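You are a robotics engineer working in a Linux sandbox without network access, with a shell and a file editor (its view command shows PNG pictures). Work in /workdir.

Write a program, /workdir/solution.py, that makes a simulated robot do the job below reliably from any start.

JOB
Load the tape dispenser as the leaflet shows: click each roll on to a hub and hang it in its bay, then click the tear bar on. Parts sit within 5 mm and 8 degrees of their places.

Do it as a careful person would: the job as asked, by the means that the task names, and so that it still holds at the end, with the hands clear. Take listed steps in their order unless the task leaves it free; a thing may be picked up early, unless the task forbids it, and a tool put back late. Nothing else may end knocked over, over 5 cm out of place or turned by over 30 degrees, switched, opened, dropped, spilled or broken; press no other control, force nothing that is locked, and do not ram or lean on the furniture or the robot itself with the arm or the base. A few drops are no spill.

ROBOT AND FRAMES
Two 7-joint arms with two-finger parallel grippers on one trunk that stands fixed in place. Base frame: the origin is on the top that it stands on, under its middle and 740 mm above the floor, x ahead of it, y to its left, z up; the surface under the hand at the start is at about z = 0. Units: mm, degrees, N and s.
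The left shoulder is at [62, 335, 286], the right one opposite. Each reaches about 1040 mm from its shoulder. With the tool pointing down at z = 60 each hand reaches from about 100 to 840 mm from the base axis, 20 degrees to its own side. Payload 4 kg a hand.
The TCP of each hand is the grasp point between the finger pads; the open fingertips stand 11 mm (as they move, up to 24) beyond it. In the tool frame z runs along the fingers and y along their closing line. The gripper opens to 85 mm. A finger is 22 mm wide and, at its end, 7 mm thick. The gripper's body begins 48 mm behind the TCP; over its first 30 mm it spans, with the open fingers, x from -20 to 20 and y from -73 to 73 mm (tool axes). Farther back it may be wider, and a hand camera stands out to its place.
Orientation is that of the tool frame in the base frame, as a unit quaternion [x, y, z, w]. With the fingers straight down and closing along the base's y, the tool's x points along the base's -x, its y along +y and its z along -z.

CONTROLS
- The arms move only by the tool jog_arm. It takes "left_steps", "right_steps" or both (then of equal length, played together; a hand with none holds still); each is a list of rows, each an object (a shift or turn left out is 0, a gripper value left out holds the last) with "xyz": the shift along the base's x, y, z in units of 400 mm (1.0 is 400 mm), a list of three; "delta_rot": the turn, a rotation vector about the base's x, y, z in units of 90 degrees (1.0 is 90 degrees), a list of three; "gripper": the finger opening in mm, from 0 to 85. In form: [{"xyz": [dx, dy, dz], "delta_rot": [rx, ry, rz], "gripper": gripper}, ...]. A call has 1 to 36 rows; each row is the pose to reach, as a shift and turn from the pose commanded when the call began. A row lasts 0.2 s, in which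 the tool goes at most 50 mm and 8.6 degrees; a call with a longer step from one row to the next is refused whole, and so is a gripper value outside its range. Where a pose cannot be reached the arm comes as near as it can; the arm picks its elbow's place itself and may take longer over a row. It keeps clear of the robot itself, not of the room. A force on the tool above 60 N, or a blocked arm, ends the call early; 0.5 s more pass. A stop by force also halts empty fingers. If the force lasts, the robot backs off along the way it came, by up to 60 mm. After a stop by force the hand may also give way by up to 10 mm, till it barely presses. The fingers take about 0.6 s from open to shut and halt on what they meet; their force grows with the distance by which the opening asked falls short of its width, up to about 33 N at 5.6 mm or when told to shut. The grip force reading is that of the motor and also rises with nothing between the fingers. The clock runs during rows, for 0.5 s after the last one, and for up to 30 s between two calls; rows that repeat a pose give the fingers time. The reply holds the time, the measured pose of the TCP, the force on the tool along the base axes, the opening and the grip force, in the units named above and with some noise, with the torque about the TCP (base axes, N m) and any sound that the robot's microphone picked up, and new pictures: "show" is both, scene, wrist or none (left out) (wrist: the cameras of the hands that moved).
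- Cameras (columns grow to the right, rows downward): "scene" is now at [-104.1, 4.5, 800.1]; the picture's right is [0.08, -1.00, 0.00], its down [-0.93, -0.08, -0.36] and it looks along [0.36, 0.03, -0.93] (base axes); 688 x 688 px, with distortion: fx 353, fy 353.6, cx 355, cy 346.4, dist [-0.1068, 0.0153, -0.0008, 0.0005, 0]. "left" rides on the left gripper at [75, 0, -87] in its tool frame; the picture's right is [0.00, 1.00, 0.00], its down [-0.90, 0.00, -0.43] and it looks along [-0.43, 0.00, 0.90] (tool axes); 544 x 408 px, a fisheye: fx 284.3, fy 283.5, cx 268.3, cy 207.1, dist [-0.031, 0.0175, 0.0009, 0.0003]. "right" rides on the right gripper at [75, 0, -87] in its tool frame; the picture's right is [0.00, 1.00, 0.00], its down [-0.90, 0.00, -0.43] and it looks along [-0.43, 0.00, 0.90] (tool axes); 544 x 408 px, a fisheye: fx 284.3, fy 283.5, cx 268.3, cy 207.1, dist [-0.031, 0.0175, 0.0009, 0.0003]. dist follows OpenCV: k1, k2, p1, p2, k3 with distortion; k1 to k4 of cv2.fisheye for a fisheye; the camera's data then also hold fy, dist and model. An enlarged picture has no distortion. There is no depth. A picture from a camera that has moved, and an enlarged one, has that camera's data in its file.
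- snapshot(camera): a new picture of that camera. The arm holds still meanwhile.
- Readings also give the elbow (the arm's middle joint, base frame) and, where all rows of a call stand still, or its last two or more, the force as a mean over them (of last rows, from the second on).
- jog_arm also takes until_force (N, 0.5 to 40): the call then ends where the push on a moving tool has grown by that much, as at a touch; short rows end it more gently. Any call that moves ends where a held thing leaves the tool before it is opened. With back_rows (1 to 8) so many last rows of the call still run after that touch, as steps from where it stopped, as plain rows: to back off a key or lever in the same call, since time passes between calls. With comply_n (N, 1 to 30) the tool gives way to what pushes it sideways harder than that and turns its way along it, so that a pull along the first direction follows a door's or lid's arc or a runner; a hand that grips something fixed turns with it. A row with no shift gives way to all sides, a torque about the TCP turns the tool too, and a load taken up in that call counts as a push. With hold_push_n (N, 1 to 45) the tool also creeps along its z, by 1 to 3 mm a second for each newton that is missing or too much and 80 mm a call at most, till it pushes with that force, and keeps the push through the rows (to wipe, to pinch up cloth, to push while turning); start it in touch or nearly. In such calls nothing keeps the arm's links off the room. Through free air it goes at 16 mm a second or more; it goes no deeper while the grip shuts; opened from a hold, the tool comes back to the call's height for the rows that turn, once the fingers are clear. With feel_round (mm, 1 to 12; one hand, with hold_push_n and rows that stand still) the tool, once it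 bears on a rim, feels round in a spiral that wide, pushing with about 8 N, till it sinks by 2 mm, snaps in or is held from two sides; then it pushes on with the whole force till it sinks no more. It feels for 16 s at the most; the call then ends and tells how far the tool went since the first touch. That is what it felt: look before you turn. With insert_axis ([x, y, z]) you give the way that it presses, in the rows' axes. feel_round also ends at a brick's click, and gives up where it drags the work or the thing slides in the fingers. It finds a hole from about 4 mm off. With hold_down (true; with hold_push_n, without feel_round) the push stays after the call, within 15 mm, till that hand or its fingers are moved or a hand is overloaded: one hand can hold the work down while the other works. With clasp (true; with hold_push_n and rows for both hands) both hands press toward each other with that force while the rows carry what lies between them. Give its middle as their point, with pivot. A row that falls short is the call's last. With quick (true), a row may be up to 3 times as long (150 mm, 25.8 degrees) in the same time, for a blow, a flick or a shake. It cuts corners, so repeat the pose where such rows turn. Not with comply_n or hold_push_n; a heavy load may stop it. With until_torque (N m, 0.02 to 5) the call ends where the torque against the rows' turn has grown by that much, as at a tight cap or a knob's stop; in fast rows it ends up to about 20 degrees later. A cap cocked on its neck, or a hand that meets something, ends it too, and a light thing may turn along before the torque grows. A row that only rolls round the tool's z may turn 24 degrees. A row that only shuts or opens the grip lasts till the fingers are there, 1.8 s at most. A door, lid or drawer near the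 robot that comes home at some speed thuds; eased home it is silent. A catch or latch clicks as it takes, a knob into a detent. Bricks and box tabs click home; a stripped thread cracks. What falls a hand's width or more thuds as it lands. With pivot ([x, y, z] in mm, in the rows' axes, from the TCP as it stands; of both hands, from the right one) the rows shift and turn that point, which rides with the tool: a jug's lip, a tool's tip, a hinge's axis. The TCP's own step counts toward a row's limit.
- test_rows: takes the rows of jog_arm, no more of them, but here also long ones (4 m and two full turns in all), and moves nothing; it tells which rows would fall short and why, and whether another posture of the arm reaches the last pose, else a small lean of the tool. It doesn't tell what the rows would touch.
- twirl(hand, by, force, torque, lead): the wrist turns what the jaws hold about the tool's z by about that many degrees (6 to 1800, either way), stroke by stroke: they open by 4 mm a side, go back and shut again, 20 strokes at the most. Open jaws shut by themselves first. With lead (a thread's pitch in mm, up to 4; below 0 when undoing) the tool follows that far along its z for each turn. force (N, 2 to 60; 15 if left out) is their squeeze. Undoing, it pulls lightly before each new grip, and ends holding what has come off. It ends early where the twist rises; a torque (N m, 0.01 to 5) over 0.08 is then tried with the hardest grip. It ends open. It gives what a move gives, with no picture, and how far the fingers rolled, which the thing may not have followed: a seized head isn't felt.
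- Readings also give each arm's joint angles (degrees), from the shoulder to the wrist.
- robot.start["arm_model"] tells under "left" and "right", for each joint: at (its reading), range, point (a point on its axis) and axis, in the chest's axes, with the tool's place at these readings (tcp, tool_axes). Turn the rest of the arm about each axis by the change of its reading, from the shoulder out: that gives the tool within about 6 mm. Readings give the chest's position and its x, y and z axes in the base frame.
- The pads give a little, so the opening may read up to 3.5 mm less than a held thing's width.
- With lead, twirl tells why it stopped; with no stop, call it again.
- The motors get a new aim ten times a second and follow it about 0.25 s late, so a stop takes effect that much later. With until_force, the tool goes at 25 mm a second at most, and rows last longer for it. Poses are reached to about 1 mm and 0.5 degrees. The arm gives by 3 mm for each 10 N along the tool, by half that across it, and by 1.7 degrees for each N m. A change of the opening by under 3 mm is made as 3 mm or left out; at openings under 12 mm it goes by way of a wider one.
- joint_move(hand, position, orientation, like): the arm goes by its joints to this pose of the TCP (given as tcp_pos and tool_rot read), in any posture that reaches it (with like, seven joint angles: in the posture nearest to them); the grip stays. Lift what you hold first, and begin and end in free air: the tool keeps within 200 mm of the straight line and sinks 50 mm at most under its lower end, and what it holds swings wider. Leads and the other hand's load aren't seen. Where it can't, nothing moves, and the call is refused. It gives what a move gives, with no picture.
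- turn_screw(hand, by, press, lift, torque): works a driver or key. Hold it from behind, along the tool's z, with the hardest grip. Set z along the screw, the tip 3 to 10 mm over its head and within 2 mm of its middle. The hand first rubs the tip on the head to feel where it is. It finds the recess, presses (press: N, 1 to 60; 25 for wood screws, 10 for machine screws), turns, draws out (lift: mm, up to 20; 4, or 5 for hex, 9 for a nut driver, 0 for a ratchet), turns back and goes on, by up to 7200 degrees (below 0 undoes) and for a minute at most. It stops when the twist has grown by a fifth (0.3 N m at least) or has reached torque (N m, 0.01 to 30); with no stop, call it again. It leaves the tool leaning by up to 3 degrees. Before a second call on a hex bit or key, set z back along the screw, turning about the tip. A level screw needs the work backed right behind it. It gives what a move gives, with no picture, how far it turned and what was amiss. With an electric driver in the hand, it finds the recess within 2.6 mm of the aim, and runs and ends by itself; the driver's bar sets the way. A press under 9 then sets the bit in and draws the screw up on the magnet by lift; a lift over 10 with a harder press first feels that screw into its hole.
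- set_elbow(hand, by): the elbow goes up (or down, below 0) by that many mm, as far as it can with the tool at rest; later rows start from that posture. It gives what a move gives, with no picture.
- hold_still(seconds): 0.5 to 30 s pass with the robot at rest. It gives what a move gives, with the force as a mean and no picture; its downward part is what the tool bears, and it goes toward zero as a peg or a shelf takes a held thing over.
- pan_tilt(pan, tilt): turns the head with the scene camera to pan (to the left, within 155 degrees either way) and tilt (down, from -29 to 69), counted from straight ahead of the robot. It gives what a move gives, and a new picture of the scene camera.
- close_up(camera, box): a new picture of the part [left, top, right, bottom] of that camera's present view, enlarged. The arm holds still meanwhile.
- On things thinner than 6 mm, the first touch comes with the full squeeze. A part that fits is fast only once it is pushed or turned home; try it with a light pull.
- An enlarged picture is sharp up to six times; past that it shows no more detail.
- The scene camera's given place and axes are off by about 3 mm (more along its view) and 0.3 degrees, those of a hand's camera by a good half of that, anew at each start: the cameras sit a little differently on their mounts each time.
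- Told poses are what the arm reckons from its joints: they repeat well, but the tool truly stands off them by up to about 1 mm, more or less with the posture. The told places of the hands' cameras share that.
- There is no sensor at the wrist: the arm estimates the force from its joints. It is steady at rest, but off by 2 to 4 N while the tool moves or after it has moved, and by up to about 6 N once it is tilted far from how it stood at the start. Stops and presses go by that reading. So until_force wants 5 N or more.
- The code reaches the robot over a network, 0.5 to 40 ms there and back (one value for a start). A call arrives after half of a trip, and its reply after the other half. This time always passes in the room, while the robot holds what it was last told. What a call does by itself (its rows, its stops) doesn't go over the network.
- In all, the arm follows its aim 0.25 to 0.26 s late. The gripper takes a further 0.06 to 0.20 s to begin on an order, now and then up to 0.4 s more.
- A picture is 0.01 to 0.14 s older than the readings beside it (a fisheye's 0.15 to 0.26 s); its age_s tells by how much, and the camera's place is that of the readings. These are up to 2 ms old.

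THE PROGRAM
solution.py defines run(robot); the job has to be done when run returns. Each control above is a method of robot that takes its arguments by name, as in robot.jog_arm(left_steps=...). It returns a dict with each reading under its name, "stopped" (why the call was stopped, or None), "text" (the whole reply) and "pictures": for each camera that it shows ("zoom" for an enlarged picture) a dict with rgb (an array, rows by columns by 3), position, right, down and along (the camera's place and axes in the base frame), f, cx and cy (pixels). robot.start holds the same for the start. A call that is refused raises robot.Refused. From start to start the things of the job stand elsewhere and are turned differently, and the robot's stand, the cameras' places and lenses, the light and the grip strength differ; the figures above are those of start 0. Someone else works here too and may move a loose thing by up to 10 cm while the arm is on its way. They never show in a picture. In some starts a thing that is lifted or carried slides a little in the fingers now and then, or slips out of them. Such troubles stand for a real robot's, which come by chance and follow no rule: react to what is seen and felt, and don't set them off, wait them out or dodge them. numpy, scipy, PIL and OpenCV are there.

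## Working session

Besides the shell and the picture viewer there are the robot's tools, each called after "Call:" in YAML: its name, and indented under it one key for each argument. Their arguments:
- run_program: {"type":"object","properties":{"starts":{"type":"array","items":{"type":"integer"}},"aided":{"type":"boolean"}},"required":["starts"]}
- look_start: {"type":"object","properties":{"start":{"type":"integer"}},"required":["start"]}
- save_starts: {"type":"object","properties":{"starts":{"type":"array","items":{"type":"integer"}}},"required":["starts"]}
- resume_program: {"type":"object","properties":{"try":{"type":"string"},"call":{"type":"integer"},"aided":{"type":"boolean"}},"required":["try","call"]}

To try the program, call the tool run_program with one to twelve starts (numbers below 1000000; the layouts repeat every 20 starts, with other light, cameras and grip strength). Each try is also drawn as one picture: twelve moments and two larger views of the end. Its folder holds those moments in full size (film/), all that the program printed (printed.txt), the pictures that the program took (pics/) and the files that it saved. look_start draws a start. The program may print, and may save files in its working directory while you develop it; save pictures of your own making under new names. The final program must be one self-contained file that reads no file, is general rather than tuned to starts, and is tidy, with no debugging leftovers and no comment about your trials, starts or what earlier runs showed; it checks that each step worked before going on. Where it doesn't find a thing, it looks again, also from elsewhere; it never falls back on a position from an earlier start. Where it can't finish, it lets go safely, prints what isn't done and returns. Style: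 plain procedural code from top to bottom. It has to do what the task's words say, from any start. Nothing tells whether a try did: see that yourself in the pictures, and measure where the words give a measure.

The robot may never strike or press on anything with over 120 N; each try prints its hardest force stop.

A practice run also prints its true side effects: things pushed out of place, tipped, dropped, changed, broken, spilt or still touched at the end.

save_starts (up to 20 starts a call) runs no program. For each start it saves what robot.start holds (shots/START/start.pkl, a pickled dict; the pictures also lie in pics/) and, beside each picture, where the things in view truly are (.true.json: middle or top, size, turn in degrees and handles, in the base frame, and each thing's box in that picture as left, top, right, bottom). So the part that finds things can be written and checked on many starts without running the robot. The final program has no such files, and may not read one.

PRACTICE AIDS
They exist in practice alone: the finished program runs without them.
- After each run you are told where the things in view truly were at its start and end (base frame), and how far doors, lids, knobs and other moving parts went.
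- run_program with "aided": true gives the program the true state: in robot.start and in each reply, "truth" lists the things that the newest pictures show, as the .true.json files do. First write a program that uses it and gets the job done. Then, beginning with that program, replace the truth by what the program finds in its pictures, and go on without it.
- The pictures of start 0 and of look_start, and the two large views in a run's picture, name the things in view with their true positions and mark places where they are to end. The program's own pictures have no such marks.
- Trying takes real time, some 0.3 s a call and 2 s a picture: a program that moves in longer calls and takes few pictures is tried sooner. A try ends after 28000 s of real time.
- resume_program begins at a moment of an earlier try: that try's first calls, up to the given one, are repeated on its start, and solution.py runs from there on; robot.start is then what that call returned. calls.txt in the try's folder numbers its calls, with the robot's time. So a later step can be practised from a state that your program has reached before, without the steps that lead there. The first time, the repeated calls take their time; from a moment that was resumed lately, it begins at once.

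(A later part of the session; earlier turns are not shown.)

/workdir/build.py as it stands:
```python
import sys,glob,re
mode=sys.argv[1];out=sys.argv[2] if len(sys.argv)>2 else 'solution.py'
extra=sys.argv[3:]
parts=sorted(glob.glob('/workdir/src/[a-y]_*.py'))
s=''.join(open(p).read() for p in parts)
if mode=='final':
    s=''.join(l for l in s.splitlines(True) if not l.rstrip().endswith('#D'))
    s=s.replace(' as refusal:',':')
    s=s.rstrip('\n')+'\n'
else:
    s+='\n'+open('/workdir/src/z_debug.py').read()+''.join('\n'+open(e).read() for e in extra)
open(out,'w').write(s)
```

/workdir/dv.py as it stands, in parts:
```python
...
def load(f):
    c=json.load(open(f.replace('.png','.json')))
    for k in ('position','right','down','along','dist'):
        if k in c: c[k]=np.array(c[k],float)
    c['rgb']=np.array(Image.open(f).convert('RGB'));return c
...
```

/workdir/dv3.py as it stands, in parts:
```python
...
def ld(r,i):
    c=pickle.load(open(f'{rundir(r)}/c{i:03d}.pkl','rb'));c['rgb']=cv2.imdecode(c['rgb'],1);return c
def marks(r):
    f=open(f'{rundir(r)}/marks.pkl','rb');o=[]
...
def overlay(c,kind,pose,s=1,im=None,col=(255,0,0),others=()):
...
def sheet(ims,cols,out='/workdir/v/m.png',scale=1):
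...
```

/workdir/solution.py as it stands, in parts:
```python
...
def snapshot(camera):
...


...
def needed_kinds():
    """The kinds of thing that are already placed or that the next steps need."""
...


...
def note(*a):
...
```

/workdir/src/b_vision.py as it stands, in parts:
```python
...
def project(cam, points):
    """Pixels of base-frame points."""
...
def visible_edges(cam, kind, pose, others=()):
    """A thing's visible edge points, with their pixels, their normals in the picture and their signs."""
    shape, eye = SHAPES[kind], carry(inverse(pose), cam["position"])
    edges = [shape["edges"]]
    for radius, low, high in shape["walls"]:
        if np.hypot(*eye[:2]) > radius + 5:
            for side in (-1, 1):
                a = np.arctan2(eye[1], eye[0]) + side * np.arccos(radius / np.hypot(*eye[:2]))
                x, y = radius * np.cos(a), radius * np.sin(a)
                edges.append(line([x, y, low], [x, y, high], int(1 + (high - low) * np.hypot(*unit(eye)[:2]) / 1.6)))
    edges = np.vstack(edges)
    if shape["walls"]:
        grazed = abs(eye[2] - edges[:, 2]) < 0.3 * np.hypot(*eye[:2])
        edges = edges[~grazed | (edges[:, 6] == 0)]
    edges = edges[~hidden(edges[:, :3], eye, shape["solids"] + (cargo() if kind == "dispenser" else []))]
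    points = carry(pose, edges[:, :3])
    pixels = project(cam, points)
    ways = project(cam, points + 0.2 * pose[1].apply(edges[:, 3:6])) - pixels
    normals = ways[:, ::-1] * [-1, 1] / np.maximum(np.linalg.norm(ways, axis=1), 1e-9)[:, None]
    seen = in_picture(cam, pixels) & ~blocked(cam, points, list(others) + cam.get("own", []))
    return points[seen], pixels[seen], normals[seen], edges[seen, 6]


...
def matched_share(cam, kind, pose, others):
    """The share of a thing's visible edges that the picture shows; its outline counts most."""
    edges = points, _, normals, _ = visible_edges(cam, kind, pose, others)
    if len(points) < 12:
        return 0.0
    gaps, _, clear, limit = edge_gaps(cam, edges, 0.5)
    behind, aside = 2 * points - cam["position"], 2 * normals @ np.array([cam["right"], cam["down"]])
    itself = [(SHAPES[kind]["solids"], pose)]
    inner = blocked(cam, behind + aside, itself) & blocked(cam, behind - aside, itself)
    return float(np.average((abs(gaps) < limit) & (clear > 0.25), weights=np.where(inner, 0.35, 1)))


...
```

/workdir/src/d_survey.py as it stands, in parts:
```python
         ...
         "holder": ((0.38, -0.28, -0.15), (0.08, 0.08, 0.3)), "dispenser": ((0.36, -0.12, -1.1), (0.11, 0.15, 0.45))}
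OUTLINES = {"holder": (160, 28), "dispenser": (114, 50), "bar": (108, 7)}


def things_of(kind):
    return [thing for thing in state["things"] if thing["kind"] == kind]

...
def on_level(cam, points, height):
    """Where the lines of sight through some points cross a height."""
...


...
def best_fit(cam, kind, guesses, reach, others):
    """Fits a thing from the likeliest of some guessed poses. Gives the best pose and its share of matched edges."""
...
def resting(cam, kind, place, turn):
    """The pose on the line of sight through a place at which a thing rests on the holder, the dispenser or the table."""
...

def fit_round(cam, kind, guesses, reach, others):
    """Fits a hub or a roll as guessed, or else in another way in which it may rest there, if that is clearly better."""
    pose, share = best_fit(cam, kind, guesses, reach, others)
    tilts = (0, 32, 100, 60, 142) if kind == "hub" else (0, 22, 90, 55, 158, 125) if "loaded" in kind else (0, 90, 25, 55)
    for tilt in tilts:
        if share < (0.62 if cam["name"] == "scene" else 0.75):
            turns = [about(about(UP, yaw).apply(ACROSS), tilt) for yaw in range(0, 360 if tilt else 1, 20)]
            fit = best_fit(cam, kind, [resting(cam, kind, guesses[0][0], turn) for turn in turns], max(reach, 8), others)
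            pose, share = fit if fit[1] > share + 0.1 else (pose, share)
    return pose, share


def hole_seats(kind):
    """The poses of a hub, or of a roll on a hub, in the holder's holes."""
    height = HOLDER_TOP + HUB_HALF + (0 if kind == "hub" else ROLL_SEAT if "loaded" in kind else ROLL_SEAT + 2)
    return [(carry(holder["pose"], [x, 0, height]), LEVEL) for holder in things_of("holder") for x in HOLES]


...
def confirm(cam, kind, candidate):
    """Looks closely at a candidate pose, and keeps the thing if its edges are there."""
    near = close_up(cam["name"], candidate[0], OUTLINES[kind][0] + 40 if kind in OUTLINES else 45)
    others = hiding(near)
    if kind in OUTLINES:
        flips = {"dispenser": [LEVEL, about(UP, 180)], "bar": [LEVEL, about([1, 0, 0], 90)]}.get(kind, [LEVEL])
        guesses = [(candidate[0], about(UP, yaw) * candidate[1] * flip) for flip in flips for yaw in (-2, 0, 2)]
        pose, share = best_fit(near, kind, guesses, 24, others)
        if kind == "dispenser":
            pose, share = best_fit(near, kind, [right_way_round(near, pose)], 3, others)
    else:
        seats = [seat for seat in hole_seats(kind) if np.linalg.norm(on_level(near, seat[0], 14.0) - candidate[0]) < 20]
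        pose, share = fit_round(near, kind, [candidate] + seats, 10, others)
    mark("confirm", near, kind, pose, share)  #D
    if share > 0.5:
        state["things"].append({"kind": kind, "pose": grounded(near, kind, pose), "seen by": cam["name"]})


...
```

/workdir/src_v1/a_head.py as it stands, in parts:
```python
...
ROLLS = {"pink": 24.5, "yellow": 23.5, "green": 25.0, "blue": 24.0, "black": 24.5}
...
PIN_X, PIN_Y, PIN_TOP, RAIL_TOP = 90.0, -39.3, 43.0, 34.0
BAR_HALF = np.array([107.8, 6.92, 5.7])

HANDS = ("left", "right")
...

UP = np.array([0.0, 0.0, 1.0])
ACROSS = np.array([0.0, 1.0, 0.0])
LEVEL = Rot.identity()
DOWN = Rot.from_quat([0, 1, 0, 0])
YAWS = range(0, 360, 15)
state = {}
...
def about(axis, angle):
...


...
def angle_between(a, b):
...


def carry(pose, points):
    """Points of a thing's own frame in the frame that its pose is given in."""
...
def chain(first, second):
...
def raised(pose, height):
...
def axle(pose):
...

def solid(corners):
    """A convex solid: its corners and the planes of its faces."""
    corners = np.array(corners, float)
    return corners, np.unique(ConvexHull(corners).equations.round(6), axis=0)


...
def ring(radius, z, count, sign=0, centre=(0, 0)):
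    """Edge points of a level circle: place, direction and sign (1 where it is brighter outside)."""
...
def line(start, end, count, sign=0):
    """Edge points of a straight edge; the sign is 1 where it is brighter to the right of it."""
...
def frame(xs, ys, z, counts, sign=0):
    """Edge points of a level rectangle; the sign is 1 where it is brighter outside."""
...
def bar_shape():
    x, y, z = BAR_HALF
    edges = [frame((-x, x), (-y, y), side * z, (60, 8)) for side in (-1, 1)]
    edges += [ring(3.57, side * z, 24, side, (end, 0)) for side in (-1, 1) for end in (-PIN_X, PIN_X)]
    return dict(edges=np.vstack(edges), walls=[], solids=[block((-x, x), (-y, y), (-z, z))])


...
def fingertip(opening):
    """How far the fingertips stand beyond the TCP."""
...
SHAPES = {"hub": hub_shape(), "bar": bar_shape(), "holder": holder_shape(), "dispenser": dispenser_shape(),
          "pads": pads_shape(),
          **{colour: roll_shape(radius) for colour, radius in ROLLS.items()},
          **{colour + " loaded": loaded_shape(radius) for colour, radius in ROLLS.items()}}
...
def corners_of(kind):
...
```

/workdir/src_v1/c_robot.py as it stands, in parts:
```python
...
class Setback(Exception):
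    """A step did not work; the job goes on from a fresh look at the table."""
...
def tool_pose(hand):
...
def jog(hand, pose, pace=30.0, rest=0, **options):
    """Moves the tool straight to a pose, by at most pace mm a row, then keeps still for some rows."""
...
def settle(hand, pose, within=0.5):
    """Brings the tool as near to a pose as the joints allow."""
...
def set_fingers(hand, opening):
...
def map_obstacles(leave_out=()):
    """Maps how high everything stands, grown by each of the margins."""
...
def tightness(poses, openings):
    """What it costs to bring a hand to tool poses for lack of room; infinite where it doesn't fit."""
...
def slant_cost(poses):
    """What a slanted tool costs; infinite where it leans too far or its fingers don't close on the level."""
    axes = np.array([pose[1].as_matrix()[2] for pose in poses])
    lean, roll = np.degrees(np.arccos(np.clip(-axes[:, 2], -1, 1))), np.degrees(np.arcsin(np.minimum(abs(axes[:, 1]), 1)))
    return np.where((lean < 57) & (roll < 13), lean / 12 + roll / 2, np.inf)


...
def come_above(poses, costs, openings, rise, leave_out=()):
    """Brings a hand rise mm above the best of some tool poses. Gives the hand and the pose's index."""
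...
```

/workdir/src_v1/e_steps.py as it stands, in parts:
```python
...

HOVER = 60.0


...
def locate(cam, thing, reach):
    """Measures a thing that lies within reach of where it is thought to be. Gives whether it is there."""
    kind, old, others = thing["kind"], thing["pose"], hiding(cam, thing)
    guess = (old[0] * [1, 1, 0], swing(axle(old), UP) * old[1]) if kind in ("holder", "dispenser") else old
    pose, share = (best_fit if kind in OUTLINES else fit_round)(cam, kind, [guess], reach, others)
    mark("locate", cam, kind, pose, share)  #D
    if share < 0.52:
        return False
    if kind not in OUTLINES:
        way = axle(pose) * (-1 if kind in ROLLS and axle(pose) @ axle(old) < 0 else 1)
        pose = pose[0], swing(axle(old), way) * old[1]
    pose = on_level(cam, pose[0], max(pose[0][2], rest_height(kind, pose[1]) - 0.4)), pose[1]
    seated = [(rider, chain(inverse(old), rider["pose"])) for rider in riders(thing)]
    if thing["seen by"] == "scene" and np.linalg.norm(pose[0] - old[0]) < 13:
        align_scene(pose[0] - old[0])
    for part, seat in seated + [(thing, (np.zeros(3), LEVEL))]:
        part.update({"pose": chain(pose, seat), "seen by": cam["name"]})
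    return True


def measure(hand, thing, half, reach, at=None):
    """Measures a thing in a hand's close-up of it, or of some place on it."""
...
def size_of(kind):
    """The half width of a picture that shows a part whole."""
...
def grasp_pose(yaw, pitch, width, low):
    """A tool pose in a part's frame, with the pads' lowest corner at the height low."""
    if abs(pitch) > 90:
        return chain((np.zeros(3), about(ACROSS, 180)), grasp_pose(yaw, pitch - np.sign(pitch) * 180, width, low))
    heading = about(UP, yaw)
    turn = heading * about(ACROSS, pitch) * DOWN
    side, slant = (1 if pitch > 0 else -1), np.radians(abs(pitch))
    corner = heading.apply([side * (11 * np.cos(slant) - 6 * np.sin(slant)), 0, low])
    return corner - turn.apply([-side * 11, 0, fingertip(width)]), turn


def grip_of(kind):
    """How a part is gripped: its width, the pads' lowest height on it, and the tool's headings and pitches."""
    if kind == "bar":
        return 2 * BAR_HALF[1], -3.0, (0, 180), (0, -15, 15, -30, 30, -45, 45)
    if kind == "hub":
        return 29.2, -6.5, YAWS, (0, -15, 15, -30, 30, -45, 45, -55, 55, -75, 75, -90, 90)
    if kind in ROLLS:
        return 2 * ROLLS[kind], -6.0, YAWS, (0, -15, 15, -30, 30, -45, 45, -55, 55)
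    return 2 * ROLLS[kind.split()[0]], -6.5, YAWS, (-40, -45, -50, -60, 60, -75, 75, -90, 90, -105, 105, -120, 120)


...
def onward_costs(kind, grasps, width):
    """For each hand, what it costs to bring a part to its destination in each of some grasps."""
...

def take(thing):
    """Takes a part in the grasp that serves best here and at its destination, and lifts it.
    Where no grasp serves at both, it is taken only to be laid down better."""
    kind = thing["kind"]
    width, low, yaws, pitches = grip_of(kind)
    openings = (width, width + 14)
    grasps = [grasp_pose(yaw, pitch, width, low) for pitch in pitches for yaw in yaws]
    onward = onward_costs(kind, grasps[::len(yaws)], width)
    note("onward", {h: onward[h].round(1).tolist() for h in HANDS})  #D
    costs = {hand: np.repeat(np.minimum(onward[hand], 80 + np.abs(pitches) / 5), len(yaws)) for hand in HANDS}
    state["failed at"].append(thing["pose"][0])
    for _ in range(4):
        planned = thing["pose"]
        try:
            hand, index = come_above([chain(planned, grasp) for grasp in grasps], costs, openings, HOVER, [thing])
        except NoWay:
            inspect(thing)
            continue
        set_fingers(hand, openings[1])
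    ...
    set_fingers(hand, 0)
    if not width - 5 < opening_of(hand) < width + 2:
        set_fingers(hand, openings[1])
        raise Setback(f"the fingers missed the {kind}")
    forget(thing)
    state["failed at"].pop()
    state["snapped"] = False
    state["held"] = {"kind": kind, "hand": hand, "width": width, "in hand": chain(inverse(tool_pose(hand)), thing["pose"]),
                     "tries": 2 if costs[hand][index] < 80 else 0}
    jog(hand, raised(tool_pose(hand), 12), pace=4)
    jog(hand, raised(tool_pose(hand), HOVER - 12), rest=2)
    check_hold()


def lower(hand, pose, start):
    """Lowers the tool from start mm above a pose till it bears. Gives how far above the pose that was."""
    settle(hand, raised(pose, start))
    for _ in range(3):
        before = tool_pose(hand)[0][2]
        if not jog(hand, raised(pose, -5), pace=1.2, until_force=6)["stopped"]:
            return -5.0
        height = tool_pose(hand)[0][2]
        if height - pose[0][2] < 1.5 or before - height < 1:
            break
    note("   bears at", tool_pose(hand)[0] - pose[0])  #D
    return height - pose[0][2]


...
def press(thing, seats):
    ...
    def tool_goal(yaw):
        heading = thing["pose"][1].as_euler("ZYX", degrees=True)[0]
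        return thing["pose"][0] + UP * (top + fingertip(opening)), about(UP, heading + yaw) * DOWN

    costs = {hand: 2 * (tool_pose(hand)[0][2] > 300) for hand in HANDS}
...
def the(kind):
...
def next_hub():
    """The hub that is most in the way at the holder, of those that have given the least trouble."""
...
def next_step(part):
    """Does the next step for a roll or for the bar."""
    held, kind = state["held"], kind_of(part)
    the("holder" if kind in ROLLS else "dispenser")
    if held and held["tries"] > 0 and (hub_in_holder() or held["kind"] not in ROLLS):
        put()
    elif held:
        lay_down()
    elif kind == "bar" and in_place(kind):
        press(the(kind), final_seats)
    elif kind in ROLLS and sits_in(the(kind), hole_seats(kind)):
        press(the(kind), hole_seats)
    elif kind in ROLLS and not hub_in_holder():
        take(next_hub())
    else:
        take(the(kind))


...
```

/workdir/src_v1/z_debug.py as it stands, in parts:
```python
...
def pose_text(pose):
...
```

View /workdir/v/m.png

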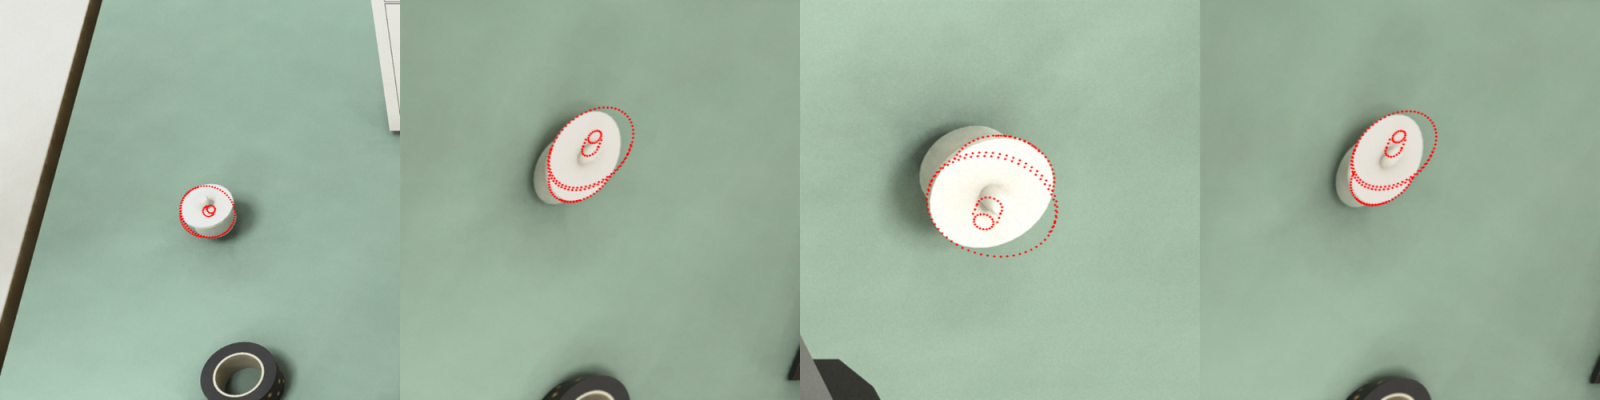

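```bash
cd /workdir && python3 - <<'EOF'
def sub(p,pairs):
    p='/workdir/src/'+p;s=open(p).read()
    for a,b in pairs:
        assert s.count(a)==1,(p,a,s.count(a))
        s=s.replace(a,b)
    open(p,'w').write(s)
sub('a_head.py',[('''    edges = [frame((-x, x), (-y, y), side * z, (60, 8)) for side in (-1, 1)]
    edges += [ring(3.57, side * z, 24, side, (end, 0)) for side in (-1, 1) for end in (-PIN_X, PIN_X)]
''','''    edges = [frame((-x, x), (-y, y), side * z, (50, 14)) for side in (-1, 1)]
    edges += [line([end, side, -z], [end, side, z], 10) for side in (-y, y) for end in (-x, x)]
    edges += [ring(3.57, side * z, 32, side, (end, 0)) for side in (-1, 1) for end in (-PIN_X, PIN_X)]
'''),
('''def solid(corners):''','''def heading(turn):
    """The direction of a thing's x axis on the table."""
    way = turn.apply(ALONG)
    return np.degrees(np.arctan2(way[1], way[0]))


def solid(corners):'''),
('''UP = np.array([0.0, 0.0, 1.0])
ACROSS = np.array([0.0, 1.0, 0.0])
''','''ALONG, ACROSS, UP = np.eye(3)
''')])
sub('b_vision.py',[('''    """The share of a thing's visible edges that the picture shows; its outline counts most."""
    edges = points, _, normals, _ = visible_edges(cam, kind, pose, others)
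    if len(points) < 12:
''','''    """The share of a thing's visible edges that the picture shows; its outline and its holes count most."""
    edges = points, _, normals, signs = visible_edges(cam, kind, pose, others)
    if len(points) < 50:
'''),('weights=np.where(inner, 0.35, 1)','weights=np.where(inner & (signs == 0), 0.35, 1)'),
('''        grazed = abs(eye[2] - edges[:, 2]) < 0.3 * np.hypot(*eye[:2])
        edges = edges[~grazed | (edges[:, 6] == 0)]
''','''        grazed = abs(eye[2] - edges[:, 2]) < 0.3 * np.hypot(*eye[:2])
        edges = edges[~grazed | (edges[:, 6] == 0)]  # the rings on a face run together when it is seen edge-on
''')])
s=open('/workdir/src/d_survey.py').read()
i=s.index('def fit_round');j=s.index('def hole_seats')
s=s[:i]+'''def ways_to_rest(kind, turn):
    """Groups of turns in which a thing may come to rest; the bar keeps the heading of the given turn."""
    if kind == "bar":
        flat = about(UP, heading(turn))
        return [[flat], [flat * about(ALONG, 90)], [flat * about(ACROSS, pitch) for pitch in (-14, -7, 7, 14)]]
    tilts = TILTS["roll" if kind in ROLLS else kind.split()[-1]] if kind not in OUTLINES else ()
    return [[about(about(UP, yaw).apply(ACROSS), tilt) for yaw in range(0, 360 if tilt % 180 else 1, 20)]
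            for tilt in tilts]


def fit_thing(cam, kind, guesses, reach, others):
    """Fits a thing as guessed, or else in another way in which it may rest there, if that is clearly better."""
    pose, share = best_fit(cam, kind, guesses, reach, others)
    place = pose[0] if kind == "bar" else guesses[0][0]
    for turns in ways_to_rest(kind, pose[1]):
        if share < (0.65 if cam["name"] == "scene" else 0.75):
            fit = best_fit(cam, kind, [resting(cam, kind, place, turn) for turn in turns], max(reach, 8), others)
            pose, share = fit if fit[1] > share + 0.1 else (pose, share)
    return pose, share


'''+s[j:]
open('/workdir/src/d_survey.py','w').write(s)
sub('d_survey.py',[('''        flips = {"dispenser": [LEVEL, about(UP, 180)], "bar": [LEVEL, about([1, 0, 0], 90)]}.get(kind, [LEVEL])
        guesses = [(candidate[0], about(UP, yaw) * candidate[1] * flip) for flip in flips for yaw in (-2, 0, 2)]
        pose, share = best_fit(near, kind, guesses, 24, others)
''','''        yaws = (-2, 0, 2, 178, 180, 182) if kind == "dispenser" else (-2, 0, 2)
        pose, share = fit_thing(near, kind, [(candidate[0], about(UP, yaw) * candidate[1]) for yaw in yaws], 24, others)
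'''),('fit_round(near','fit_thing(near'),('    if share > 0.5:\n','    if share > 0.55:\n'),
('''"bar": (108, 7)}
''','''"bar": (108, 7)}

# The tilts of the axle at which the round parts can come to rest, the likeliest first.
TILTS = {"hub": (0, 32, 100, 60, 142, 180), "roll": (0, 90, 25, 55), "loaded": (0, 22, 90, 55, 158, 125, 180)}
''')])
sub('e_steps.py',[('(best_fit if kind in OUTLINES else fit_round)(cam','fit_thing(cam'),
('''        heading = thing["pose"][1].as_euler("ZYX", degrees=True)[0]
        return thing["pose"][0] + UP * (top + fingertip(opening)), about(UP, heading + yaw) * DOWN
''','''        return thing["pose"][0] + UP * (top + fingertip(opening)), about(UP, heading(thing["pose"][1]) + yaw) * DOWN
'''),
('''    heading = about(UP, yaw)
    turn = heading * about(ACROSS, pitch) * DOWN
''','''    turn = about(UP, yaw) * about(ACROSS, pitch) * DOWN
'''),('corner = heading.apply(','corner = about(UP, yaw).apply(')])
EOF
cat > t12.py <<'EOF'
exec(open('dv3.py').read().split("if __name__")[0])
import collections,time
from multiprocessing import Pool
def job(run):
    out=[];ms=marks(run);seen=0
    for k,m in enumerate(ms):
        kind=m[2]
        if kind=='bar' and m[1] in ('confirm','locate') and m[3][0][2]<25 and m[4]>.3:
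            seen+=1
            if seen>9:break
            c=ld(run,m[0]);state.update(things=[],placed=set(),held=None)
            g=(on_level(c,m[3][0],5.7)+[2,-2,0],about(UP,heading(m[3][1])+.7))
            gs=[(g[0],about(UP,y)*g[1]) for y in (-2,0,2)] if m[1]=='confirm' else [g]
            p,s=fit_thing(c,kind,gs,24 if m[1]=='confirm' else 14,[])
            sd=best_fit(c,kind,[resting(c,kind,p[0],about(UP,heading(p[1]))*about(ALONG,90 if angle_between(axle(p),UP)<45 else 0))],8,[])[1]
            out.append(f"{m[1][0]}{m[4]:.2f}>{s:.2f}{'S' if angle_between(axle(p),UP)>45 else 'P' if angle_between(axle(p),UP)>3 else ''}({sd:.2f})")
    return run,out
runs=[os.path.basename(r) for r in sorted(glob.glob('runs/01[678]*'))]
for r,o in Pool(2).map(job,runs,1):print(r[1:3]+r[9:],*o)
EOF
time python3 t12.py
```

```text
1621 c0.96>0.93(0.38) l0.95>0.94(0.47) l0.94>0.93(0.58)
1623 c1.00>0.93(0.30) c0.99>0.90(0.30) c0.98>0.89(0.32) c0.98>0.90(0.31) c0.99>0.91(0.30) c0.99>0.92(0.31) c0.99>0.92(0.32) c0.99>0.92(0.32) c0.99>0.91(0.32)
1625 c0.97>0.71(0.57) c0.97>0.71(0.55) l1.00>1.00(0.79) l1.00>1.00(0.77)
1626 c0.96>0.80(0.39) l0.99>0.98(0.61) c0.96>0.80(0.35) c0.97>0.80(0.33) c0.96>0.80(0.33) c0.97>0.80(0.32) c0.97>0.81(0.33) c0.96>0.80(0.31) c0.97>0.80(0.31)
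1627 c0.99>0.89(0.30) c0.99>0.90(0.29) c0.98>0.90(0.36) l0.99>0.99(0.68) l0.96>0.96(0.84)
1628 c0.97>0.69(0.39) c0.97>0.69(0.37) c0.97>0.68(0.37) c0.97>0.68(0.37) c0.97>0.67(0.37) c0.97>0.68(0.37) c0.97>0.68(0.37) c0.97>0.68(0.37)
1629 c0.97>0.80(0.53) l1.00>1.00(0.53) l0.97>0.97(0.85)
1630 c0.97>0.94(0.60) c0.97>0.93(0.58) c0.97>0.93(0.59) c0.97>0.94(0.62) c0.97>0.94(0.60) c0.97>0.94(0.59) c0.97>0.94(0.60) c0.97>0.94(0.61) c0.97>0.94(0.60)
1631 c0.96>0.75(0.50) c0.96>0.76(0.51) c0.97>0.76(0.47) l0.83>1.00(0.70) l1.00>1.00(0.67)
1632 c0.96>0.72(0.36) c0.96>0.71(0.35) c0.96>0.70(0.37) c0.96>0.71(0.37) c0.96>0.72(0.39) c0.96>0.72(0.37) c0.96>0.72(0.37) c0.96>0.74(0.37)
1733 c0.65>0.75(0.38) c0.65>0.76(0.36) l0.93>0.95(0.68) l1.00>0.95(0.64)
1734 c0.81>0.81(0.32) l0.93>1.00(0.45) l0.98>0.94(0.96)
1735 c0.97>0.89(0.41) l0.97>0.91(0.70) l0.90>0.92(0.62)
1736 c0.95>0.93(0.30) l1.00>1.00(0.48) l0.98>0.97(0.80)
1737 c0.67>0.75(0.38) l0.99>0.98(0.61) l0.97>0.93(0.82)
1743 c0.99>0.97(0.35) l1.00>1.00(0.41) l1.00>1.00(0.49)
1746 c0.70>0.79(0.29) l0.94>0.94(0.55) l0.95>0.90(0.46)
1748 c0.63>0.72(0.39) l1.00>1.00(0.49) l1.00>0.98(0.83)
1750 c0.97>0.96(0.62) l0.95>0.97(0.51) l0.98>0.94(0.79)
1752 c0.98>0.96(0.33) c0.98>0.96(0.32) l1.00>1.00(0.52) l1.00>1.00(0.41)
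180 c0.67>0.75(0.36) c0.63>0.77(0.39) c0.66>0.75(0.37) c0.66>0.77(0.36) c0.64>0.73(0.36) c0.66>0.76(0.39) l0.96>0.98(0.46) l0.99>0.97(0.99) c0.76>0.70(0.57)
181 c0.99>0.97(0.41) c0.97>0.96(0.30) c0.99>0.98(0.32) c0.98>0.97(0.28) l0.95>0.94(0.49) l0.96>0.90(0.76) c0.70>0.81(0.29) l0.96>0.94(0.47) l0.95>0.86(0.91)
1818 c0.98>0.94(0.25) c0.98>0.95(0.27) c0.99>0.97(0.26) c0.99>0.96(0.42) c0.99>0.97(0.40) c0.99>0.94(0.26) c0.99>0.94(0.29) c0.97>0.93(0.29) c0.98>0.94(0.28)
1819 c0.95>0.87(0.31) c0.95>0.87(0.29) c0.95>0.87(0.32) c0.95>0.87(0.31) c0.95>0.87(0.32) c0.95>0.87(0.32) c0.95>0.87(0.31) c0.95>0.87(0.30) c0.95>0.87(0.29)
182 c0.96>0.94(0.31) c0.96>0.94(0.31) c0.95>0.92(0.33) c0.94>0.93(0.32) l0.95>0.93(0.56) l0.95>0.89(0.71) c0.55>0.68(0.36) l0.96>0.99(0.59) l0.96>0.88(0.83)
1823 c0.95>0.93(0.30) c0.95>0.92(0.32) c0.92>0.93(0.31) c0.94>0.92(0.32) c0.92>0.92(0.32) c0.93>0.92(0.30) c0.96>0.89(0.32) c0.96>0.90(0.31) c0.96>0.91(0.32)
184 c0.99>0.98(0.31) c0.99>0.97(0.31) c0.99>0.97(0.33) c0.99>0.98(0.32) l1.00>1.00(0.49) l0.99>0.94(0.43) c0.83>0.71S(0.40) l0.51>0.63(0.57) c0.66>0.66S(0.41)
185 c0.69>0.76(0.40) c0.77>0.75(0.41) c0.77>0.74(0.41) c0.65>0.75(0.41) c0.70>0.77(0.39) l0.43>0.99(0.51) c0.45>0.76(0.38) c0.41>0.29(0.28) c0.66>0.76(0.39)
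real	0m18.640s
user	0m35.527s
sys	0m1.280s
```

```bash
cd /workdir && cat > t13.py <<'EOF'
exec(open('dv3.py').read().split("if __name__")[0])
ims=[]
for run,i,roll in (('018_start4',172,90),('018_start4',179,90),('018_start4',190,90),('016_start28',6,0)):
    m=[m for m in marks(run) if m[0]==i][0];c=ld(run,i)
    g=resting(c,'bar',np.array([296,-264,7.]) if roll else m[3][0],about(UP,heading(m[3][1]))*about(ALONG,roll))
    p,s=best_fit(c,'bar',[g],10,[]);print(s,pose_text(p), best_fit(c,'bar',[(g[0],about(UP,heading(m[3][1])))],10,[])[1])
    q=project(c,carry(p,[95,0,0]));q2=project(c,carry(p,[-95,0,0]))
    if i!=172 and q2[1]<q[1]: q=q2
    for im in (cv2.resize(c['rgb'],None,fx=4,fy=4,interpolation=cv2.INTER_CUBIC),overlay(c,'bar',p,4)):
        x,y=(q*4).astype(int);ims.append(im[max(0,y-200):y+200,max(0,x-200):x+200])
sheet(ims,4)
EOF
python3 t13.py
```

```text
0.7127265238879736 [ 296.  -265.6    5.1] tilt 90.0 toward 81 yaw 171.3 0.4104893660953955
0.5481423338566196 [ 294.2 -264.5   -0.2] tilt 90.0 toward 81 yaw 171.2 0.669041450777202
0.6092927443350882 [ 293.7 -263.9    5.3] tilt 90.0 toward 82 yaw 171.6 0.6618251575774186
0.6943699731903484 [ 309.4 -161.5    5.4] tilt 0.7 toward 32 yaw 31.1 0.6943699731903484
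```

View /workdir/v/m.png

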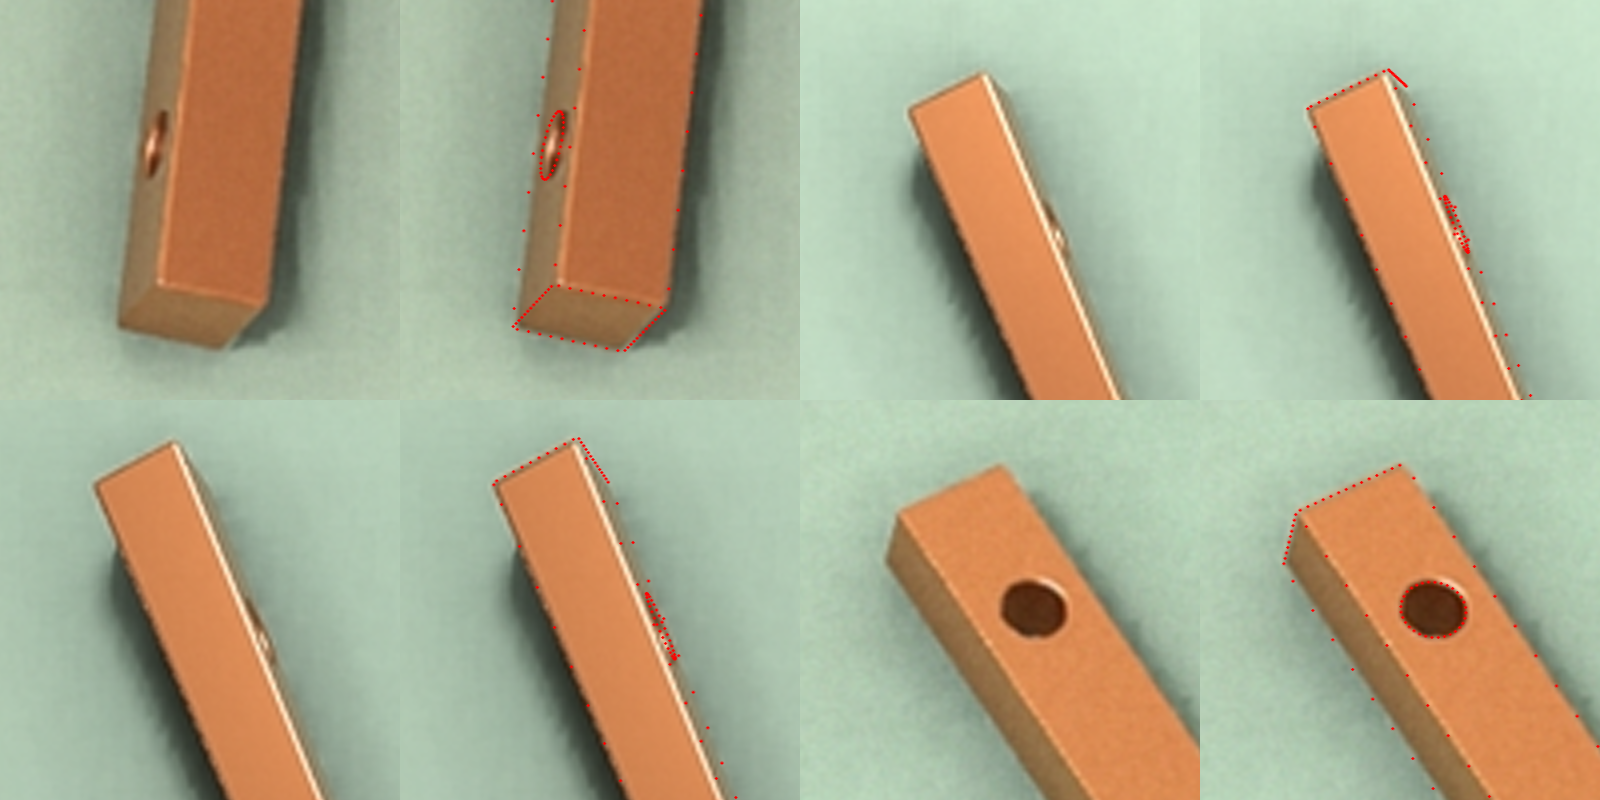

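```bash
cd /workdir && python3 - <<'EOF'
import json,glob
f=sorted(glob.glob('shots/*/pics/*scene*.true.json')+glob.glob('start0/pics/*.true.json'))[0]
d=json.load(open(f));d=d if isinstance(d,list) else d.get('things',d)
print([x for x in d if 'bar' in str(x)][:1])
p='/workdir/src/b_vision.py';s=open(p).read()
a='''    if shape["walls"]:
        grazed = abs(eye[2] - edges[:, 2]) < 0.3 * np.hypot(*eye[:2])
        edges = edges[~grazed | (edges[:, 6] == 0)]  # the rings on a face run together when it is seen edge-on
'''
b='''    if kind != "pads":
        grazed = abs(eye[2] - edges[:, 2]) < 0.3 * np.hypot(*eye[:2])
        edges = edges[~grazed | (edges[:, 6] == 0)]  # the rings on a face run together when it is seen edge-on
'''
assert a in s;open(p,'w').write(s.replace(a,b))
EOF
cat > t14.py <<'EOF'
exec(open('dv3.py').read().split("if __name__")[0])
from multiprocessing import Pool
data=[]
for r in sorted(glob.glob('runs/01[678]*')):
    r=os.path.basename(r);got=set()
    for m in marks(r):
        if m[2]=='bar' and m[4]>.8 and (m[1],m[3][0][2]>30) not in got and angle_between(axle(m[3]),UP)<5:
            got.add((m[1],m[3][0][2]>30));data.append((m[1][0]+str(int(m[3][0][2]>30)),ld(r,m[0]),m[3]))
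for i in (172,179,190):
    c=ld('018_start4',i);data.append(('s',c,(np.array([295,-264.5,7.]),about(UP,171.3)*about(ALONG,90))))
def job(a):
    BAR_HALF[1:]=a;SHAPES['bar']=bar_shape();o={}
    for t,c,p in data:
        q,s=best_fit(c,'bar',[p],3,[]);o.setdefault(t,[]).append((s,q[0][2]-p[0][2]))
    return a,' '.join(f'{t}:{np.mean([x[0] for x in v]):.2f}/{min(x[0] for x in v):.2f}/{np.median([x[1] for x in v]):.1f}' for t,v in sorted(o.items()))
for r in Pool(2).map(job,[(y,z) for y in (6.75,6.92) for z in (4.8,5.0,5.2,5.4,5.7)],1):print(*r)
EOF
time python3 t14.py
```

```text
[{'name': 'copper tear bar', 'centre': [475.0, -253.0, 6.0], 'size': [216.0, 14.0, 11.0], 'yaw': -166.0, 'tilt': 0, 'foot_top_z': [0.0, 11.0], 'box': [454, 231, 483, 299]}]
(6.75, 4.8) c0:0.75/0.61/0.5 c1:0.65/0.52/0.5 h1:0.83/0.73/1.3 l0:0.96/0.81/1.1 l1:0.87/0.69/1.0 s:0.77/0.61/0.0
(6.75, 5.0) c0:0.79/0.64/0.6 c1:0.65/0.52/0.3 h1:0.84/0.74/1.1 l0:0.96/0.81/0.9 l1:0.88/0.69/0.8 s:0.80/0.61/-1.2
(6.75, 5.2) c0:0.84/0.70/0.5 c1:0.72/0.61/0.3 h1:0.84/0.78/1.1 l0:0.96/0.81/0.8 l1:0.88/0.69/0.6 s:0.70/0.60/-1.2
(6.75, 5.4) c0:0.89/0.72/0.3 c1:0.81/0.70/0.2 h1:0.84/0.79/1.0 l0:0.96/0.81/0.6 l1:0.88/0.70/0.5 s:0.70/0.51/0.3
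(6.75, 5.7) c0:0.91/0.75/0.2 c1:0.90/0.77/-0.0 h1:0.84/0.78/0.8 l0:0.95/0.76/0.3 l1:0.88/0.70/0.2 s:0.70/0.61/-1.6
(6.92, 4.8) c0:0.85/0.70/0.3 c1:0.73/0.66/0.4 h1:0.83/0.76/0.4 l0:0.98/0.94/0.6 l1:0.93/0.90/0.8 s:0.76/0.61/-0.4
(6.92, 5.0) c0:0.90/0.71/0.3 c1:0.74/0.70/0.3 h1:0.83/0.77/0.3 l0:0.98/0.93/0.4 l1:0.93/0.90/0.6 s:0.80/0.61/-1.4
(6.92, 5.2) c0:0.95/0.90/0.2 c1:0.83/0.76/0.2 h1:0.83/0.76/0.2 l0:0.98/0.93/0.2 l1:0.93/0.90/0.4 s:0.70/0.58/-1.4
(6.92, 5.4) c0:0.94/0.88/-0.1 c1:0.93/0.85/0.2 h1:0.82/0.76/0.1 l0:0.98/0.93/-0.0 l1:0.93/0.90/0.2 s:0.71/0.49/0.1
(6.92, 5.7) c0:0.93/0.82/-0.3 c1:0.91/0.75/-0.2 h1:0.82/0.76/-0.1 l0:0.97/0.78/-0.2 l1:0.94/0.90/-0.1 s:0.69/0.62/-1.7
real	0m9.048s
user	0m16.237s
sys	0m0.723s
```

```bash
cd /workdir && cat > ed.py <<'EOF'
def sub(p,pairs):
    p='/workdir/src/'+p;s=open(p).read()
    for a,b in pairs:
        assert s.count(a)==1,(p,a,s.count(a))
        s=s.replace(a,b)
    open(p,'w').write(s)
EOF
python3 - <<'EOF'
from ed import sub
sub('a_head.py',[('[107.8, 6.92, 5.7]','[107.8, 6.92, 5.4]')])
sub('c_robot.py',[('(roll < 13)','(roll < 15)')])
sub('e_steps.py',[('''def take(thing):
    """Takes a part in the grasp that serves best here and at its destination, and lifts it.
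    Where no grasp serves at both, it is taken only to be laid down better."""
    kind = thing["kind"]
    width, low, yaws, pitches = grip_of(kind)
    openings = (width, width + 14)
    grasps = [grasp_pose(yaw, pitch, width, low) for pitch in pitches for yaw in yaws]
    onward = onward_costs(kind, grasps[::len(yaws)], width)
    note("onward", {h: onward[h].round(1).tolist() for h in HANDS})  #D
    costs = {hand: np.repeat(np.minimum(onward[hand], 80 + np.abs(pitches) / 5), len(yaws)) for hand in HANDS}
''','''def grasps_on(thing):
    """The width at which a part is gripped, the tool poses in its frame, and their costs for each hand.
    A round part that lies on its rim without room for the fingers is gripped by its two ends."""
    kind = thing["kind"]
    width, low, yaws, pitches = grip_of(kind)
    grasps = [grasp_pose(yaw, pitch, width, low) for pitch in pitches for yaw in yaws]
    poses = [chain(thing["pose"], grasp) for grasp in grasps]
    map_obstacles([thing])
    if abs(axle(thing["pose"])[2]) < 0.25 and np.isinf(slant_cost(poses) + tightness(poses, (width + 14,))).all():
        heights = corners_of(kind)[:, 2]
        width, middle = np.ptp(heights), UP * (heights.min() + heights.max()) / 2
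        turns = [about(UP, yaw) * about(ALONG, side) for yaw in YAWS for side in (-90, 90)]
        grasps = [(middle - turn.apply(UP) * (fingertip(width) - 7), turn) for turn in turns]
        return width, grasps, {hand: np.full(len(grasps), DETOUR) for hand in HANDS}
    onward = onward_costs(kind, grasps[::len(yaws)], width)
    note("onward", {h: onward[h].round(1).tolist() for h in HANDS})  #D
    detours = DETOUR + np.abs(pitches) / 5
    return width, grasps, {hand: np.repeat(np.minimum(onward[hand], detours), len(yaws)) for hand in HANDS}


def take(thing):
    """Takes a part in the grasp that serves best here and at its destination, and lifts it.
    Where no grasp serves at both, it is taken only to be laid down better."""
    kind = thing["kind"]
    width, grasps, costs = grasps_on(thing)
    openings = (width, width + 14)
'''),('2 if costs[hand][index] < 80 else 0','2 if costs[hand][index] < DETOUR else 0'),
('HOVER = 60.0\n','HOVER = 60.0  # how far above its place a part is carried\nDETOUR = 80.0  # the cost of a grasp in which a part has to be laid down again\n'),
('-105, 105, -120, 120)','-105, 105, -120, 120, -135, 135)'),
('''def lower(hand, pose, start):''','''def tip_over(thing):
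    """Pushes over the bar that lies on its side, or a hub that stands on its head, with the inside of a finger."""
    kind = thing["kind"]
    half, yaws = (BAR_HALF[2], (0, 180)) if kind == "bar" else (18, YAWS)
    opening, height = 2 * half + 24, thing["pose"][0][2] + 2

    def tool_goal(yaw, aside):
        turn = about(UP, heading(thing["pose"][1]) + yaw) * DOWN
        return np.r_[thing["pose"][0][:2], height + fingertip(opening)] + turn.apply(ACROSS) * aside, turn

    state["failed at"].append(thing["pose"][0])
    map_obstacles([thing])
    costs = {hand: tightness([tool_goal(yaw, 26) for yaw in yaws], (opening,)) for hand in HANDS}
    hand, index = come_above([tool_goal(yaw, 8) for yaw in yaws], costs, (opening,), HOVER, [thing])
    set_fingers(hand, opening)
    measure(hand, thing, size_of(kind) + 18, 14)
    settle(hand, raised(tool_goal(yaws[index], 8), 26), within=1.0)
    if not jog(hand, tool_goal(yaws[index], 8), pace=4, until_force=8)["stopped"]:
        jog(hand, tool_goal(yaws[index], 12), pace=2, until_force=8)
        jog(hand, raised(tool_goal(yaws[index], 26), 5), pace=2, until_force=8)
    jog(hand, raised(tool_pose(hand), HOVER), pace=10)
    raise Setback(f"the {kind} had to be tipped over")


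def fetch(thing):
    """Takes a part, or first tips it over where it rests so that no grasp can put it right."""
    upright = axle(thing["pose"])[2]
    if thing["kind"] == "bar" and abs(upright) < 0.5 or thing["kind"] == "hub" and upright < -0.9:
        tip_over(thing)
    else:
        take(thing)


def lower(hand, pose, start):'''),
('take(next_hub())','fetch(next_hub())'),('take(the(kind))','fetch(the(kind))')])
EOF
python3 build.py dev solution.py; grep -n "held thing\|grip" runs/018_start4/calls.txt | tail -3; wc -l runs/018_start4/calls.txt; grep -n " 83[0-9]\.[0-9]" runs/018_start4/calls.txt | cut -c1-160; grep -n " 50[0-9]\.[0-9]" runs/018_start23/calls.txt | cut -c1-160;  grep -n " 7[01][0-9]\.[0-9]" runs/018_start18/calls.txt | cut -c1-100 | head -14
```

```text
813 runs/018_start4/calls.txt
596:596 831.2 s jog_arm
597:597 831.2 s close_up
598:598 832.4 s joint_move
599:599 833.3 s jog_arm
600:600 834.5 s jog_arm
601:601 838.2 s joint_move
602:602 839.2 s hold_still
603:603 839.3 s snapshot
407:407 506.8 s joint_move
408:408 507.9 s jog_arm
519:519 701.9 s jog_arm
520:520 703.0 s jog_arm
521:521 704.6 s jog_arm
522:522 705.9 s jog_arm
523:523 707.3 s jog_arm
524:524 707.3 s close_up
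525:525 708.3 s joint_move
526:526 709.3 s jog_arm
527:527 710.4 s jog_arm
528:528 711.3 s jog_arm
529:529 714.7 s joint_move
530:530 715.7 s hold_still
531:531 715.8 s snapshot
532:532 718.2 s close_up
```

```bash
cd /workdir && head -c 900 x1.py; echo ----; head -c 900 x2.py; ls shots | head -3; ls runs | head -30 | tr '\n' ' '
```

```text
def from_truth(robot):
    names={'tape hub':'hub','tape dispenser':'dispenser','copper tear bar':'bar','hub holder':'holder'}
    state['things']=[]
    for t in robot.start['truth']:
        k=names.get(t['name']) or (t['name'].split()[0] if 'tape roll' in t['name'] else None)
        if not k: continue
        p=np.array(t['centre'],float)
        p[2]={'hub':18.5,'dispenser':0,'holder':0,'bar':5.5}.get(k,9.5)
        state['things'].append(dict(kind=k,pose=(p,about(UP,t['yaw'] if k in('dispenser','bar','holder') else 0))))
def begin(robot):
    state.update(robot=robot,reading=robot.start,held=None,clutter=np.zeros(MAP_SIZE,np.float32),things=[])
    state['camera place']={h:CAMERA_PLACE for h in HANDS}
def run(robot):
    begin(robot)

    from_truth(robot)
    state['things'].append(dict(kind='holder',pose=(np.array([218.9,15.3,0]),about(UP,-90.2))))
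    for k in range(10): paint(s----
def begin(robot):
    state.update(robot=robot,reading=robot.start,held=None,clutter=np.zeros(MAP_SIZE,np.float32),things=[])
    state['camera place']={'left':np.array([72.4,-.2,-85.99]),'right':np.array([72.91,.99,-86.29])}
def close_up(hand, place, half):
    lens=dict(f=284.3,fy=283.5,cx=268.3,cy=207.1,dist=[-0.031,0.0175,0.0009,0.0003],model='fisheye');tool=tool_pose(hand)
    right, down, along = (tool[1] * CAMERA_TURN).as_matrix().T
    cam = dict(lens, position=carry(tool, state["camera place"][hand]), right=right, down=down, along=along)
    size = np.array([543.,407.])
    reach = min(cam["f"] * np.arctan2(half, np.linalg.norm(place - cam["position"])), size[1] / 2)
    middle = np.clip(project(cam, place), reach, size - reach)
    reply = state["robot"].close_up(camera=hand, box=[*map(float, middle - reach), *map(float, middle + reach)])
    return keep(hand_view(hand, reply["0
1
10
002_start4 003_start4 004_start4 005_start4 006_start1 006_start5 007_start5 008_start4 009_start4 010_start4 011_start4 012_start4 014_start4 015_start0 015_start2 015_start4 016_start21 016_start23 016_start25 016_start26 016_start27 016_start28 016_start29 016_start30 016_start31 016_start32 017_start33 017_start34 017_start35 017_start36 
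```

```bash
cd /workdir && cat > mkres.py <<'EOF'
import sys,pickle,json,subprocess
start,n,yaw=int(sys.argv[1]),int(sys.argv[2]),float(sys.argv[3]);more=sys.argv[4:]
am=json.dumps(pickle.load(open(f'shots/{start}/start.pkl','rb'))['arm_model'],default=lambda a:a.tolist())
open('x_res.py','w').write(f'''
_run, _survey = run, survey
def run(robot):
    robot.start.setdefault("arm_model", {am})
    robot.start["pictures"] = {{c: robot.snapshot(camera=c)["pictures"][c] for c in ("scene", "left", "right")}}
    _run(robot)
def survey(needed):
    if "resumed" not in state:
        state["resumed"] = 1
        state["clicked"] |= set(list(ROLLS)[:{n}]) | set({more}); state["placed"] |= {{c + " loaded" for c in list(ROLLS)[:{n}]}}
        state["heading"] = about(UP, {yaw})
        needed = needed_kinds()
    _survey(needed)
''')
subprocess.run('python3 build.py dev solution.py x_res.py',shell=True)
EOF
python3 mkres.py 4 5 -95
```

```text
(no output)
```

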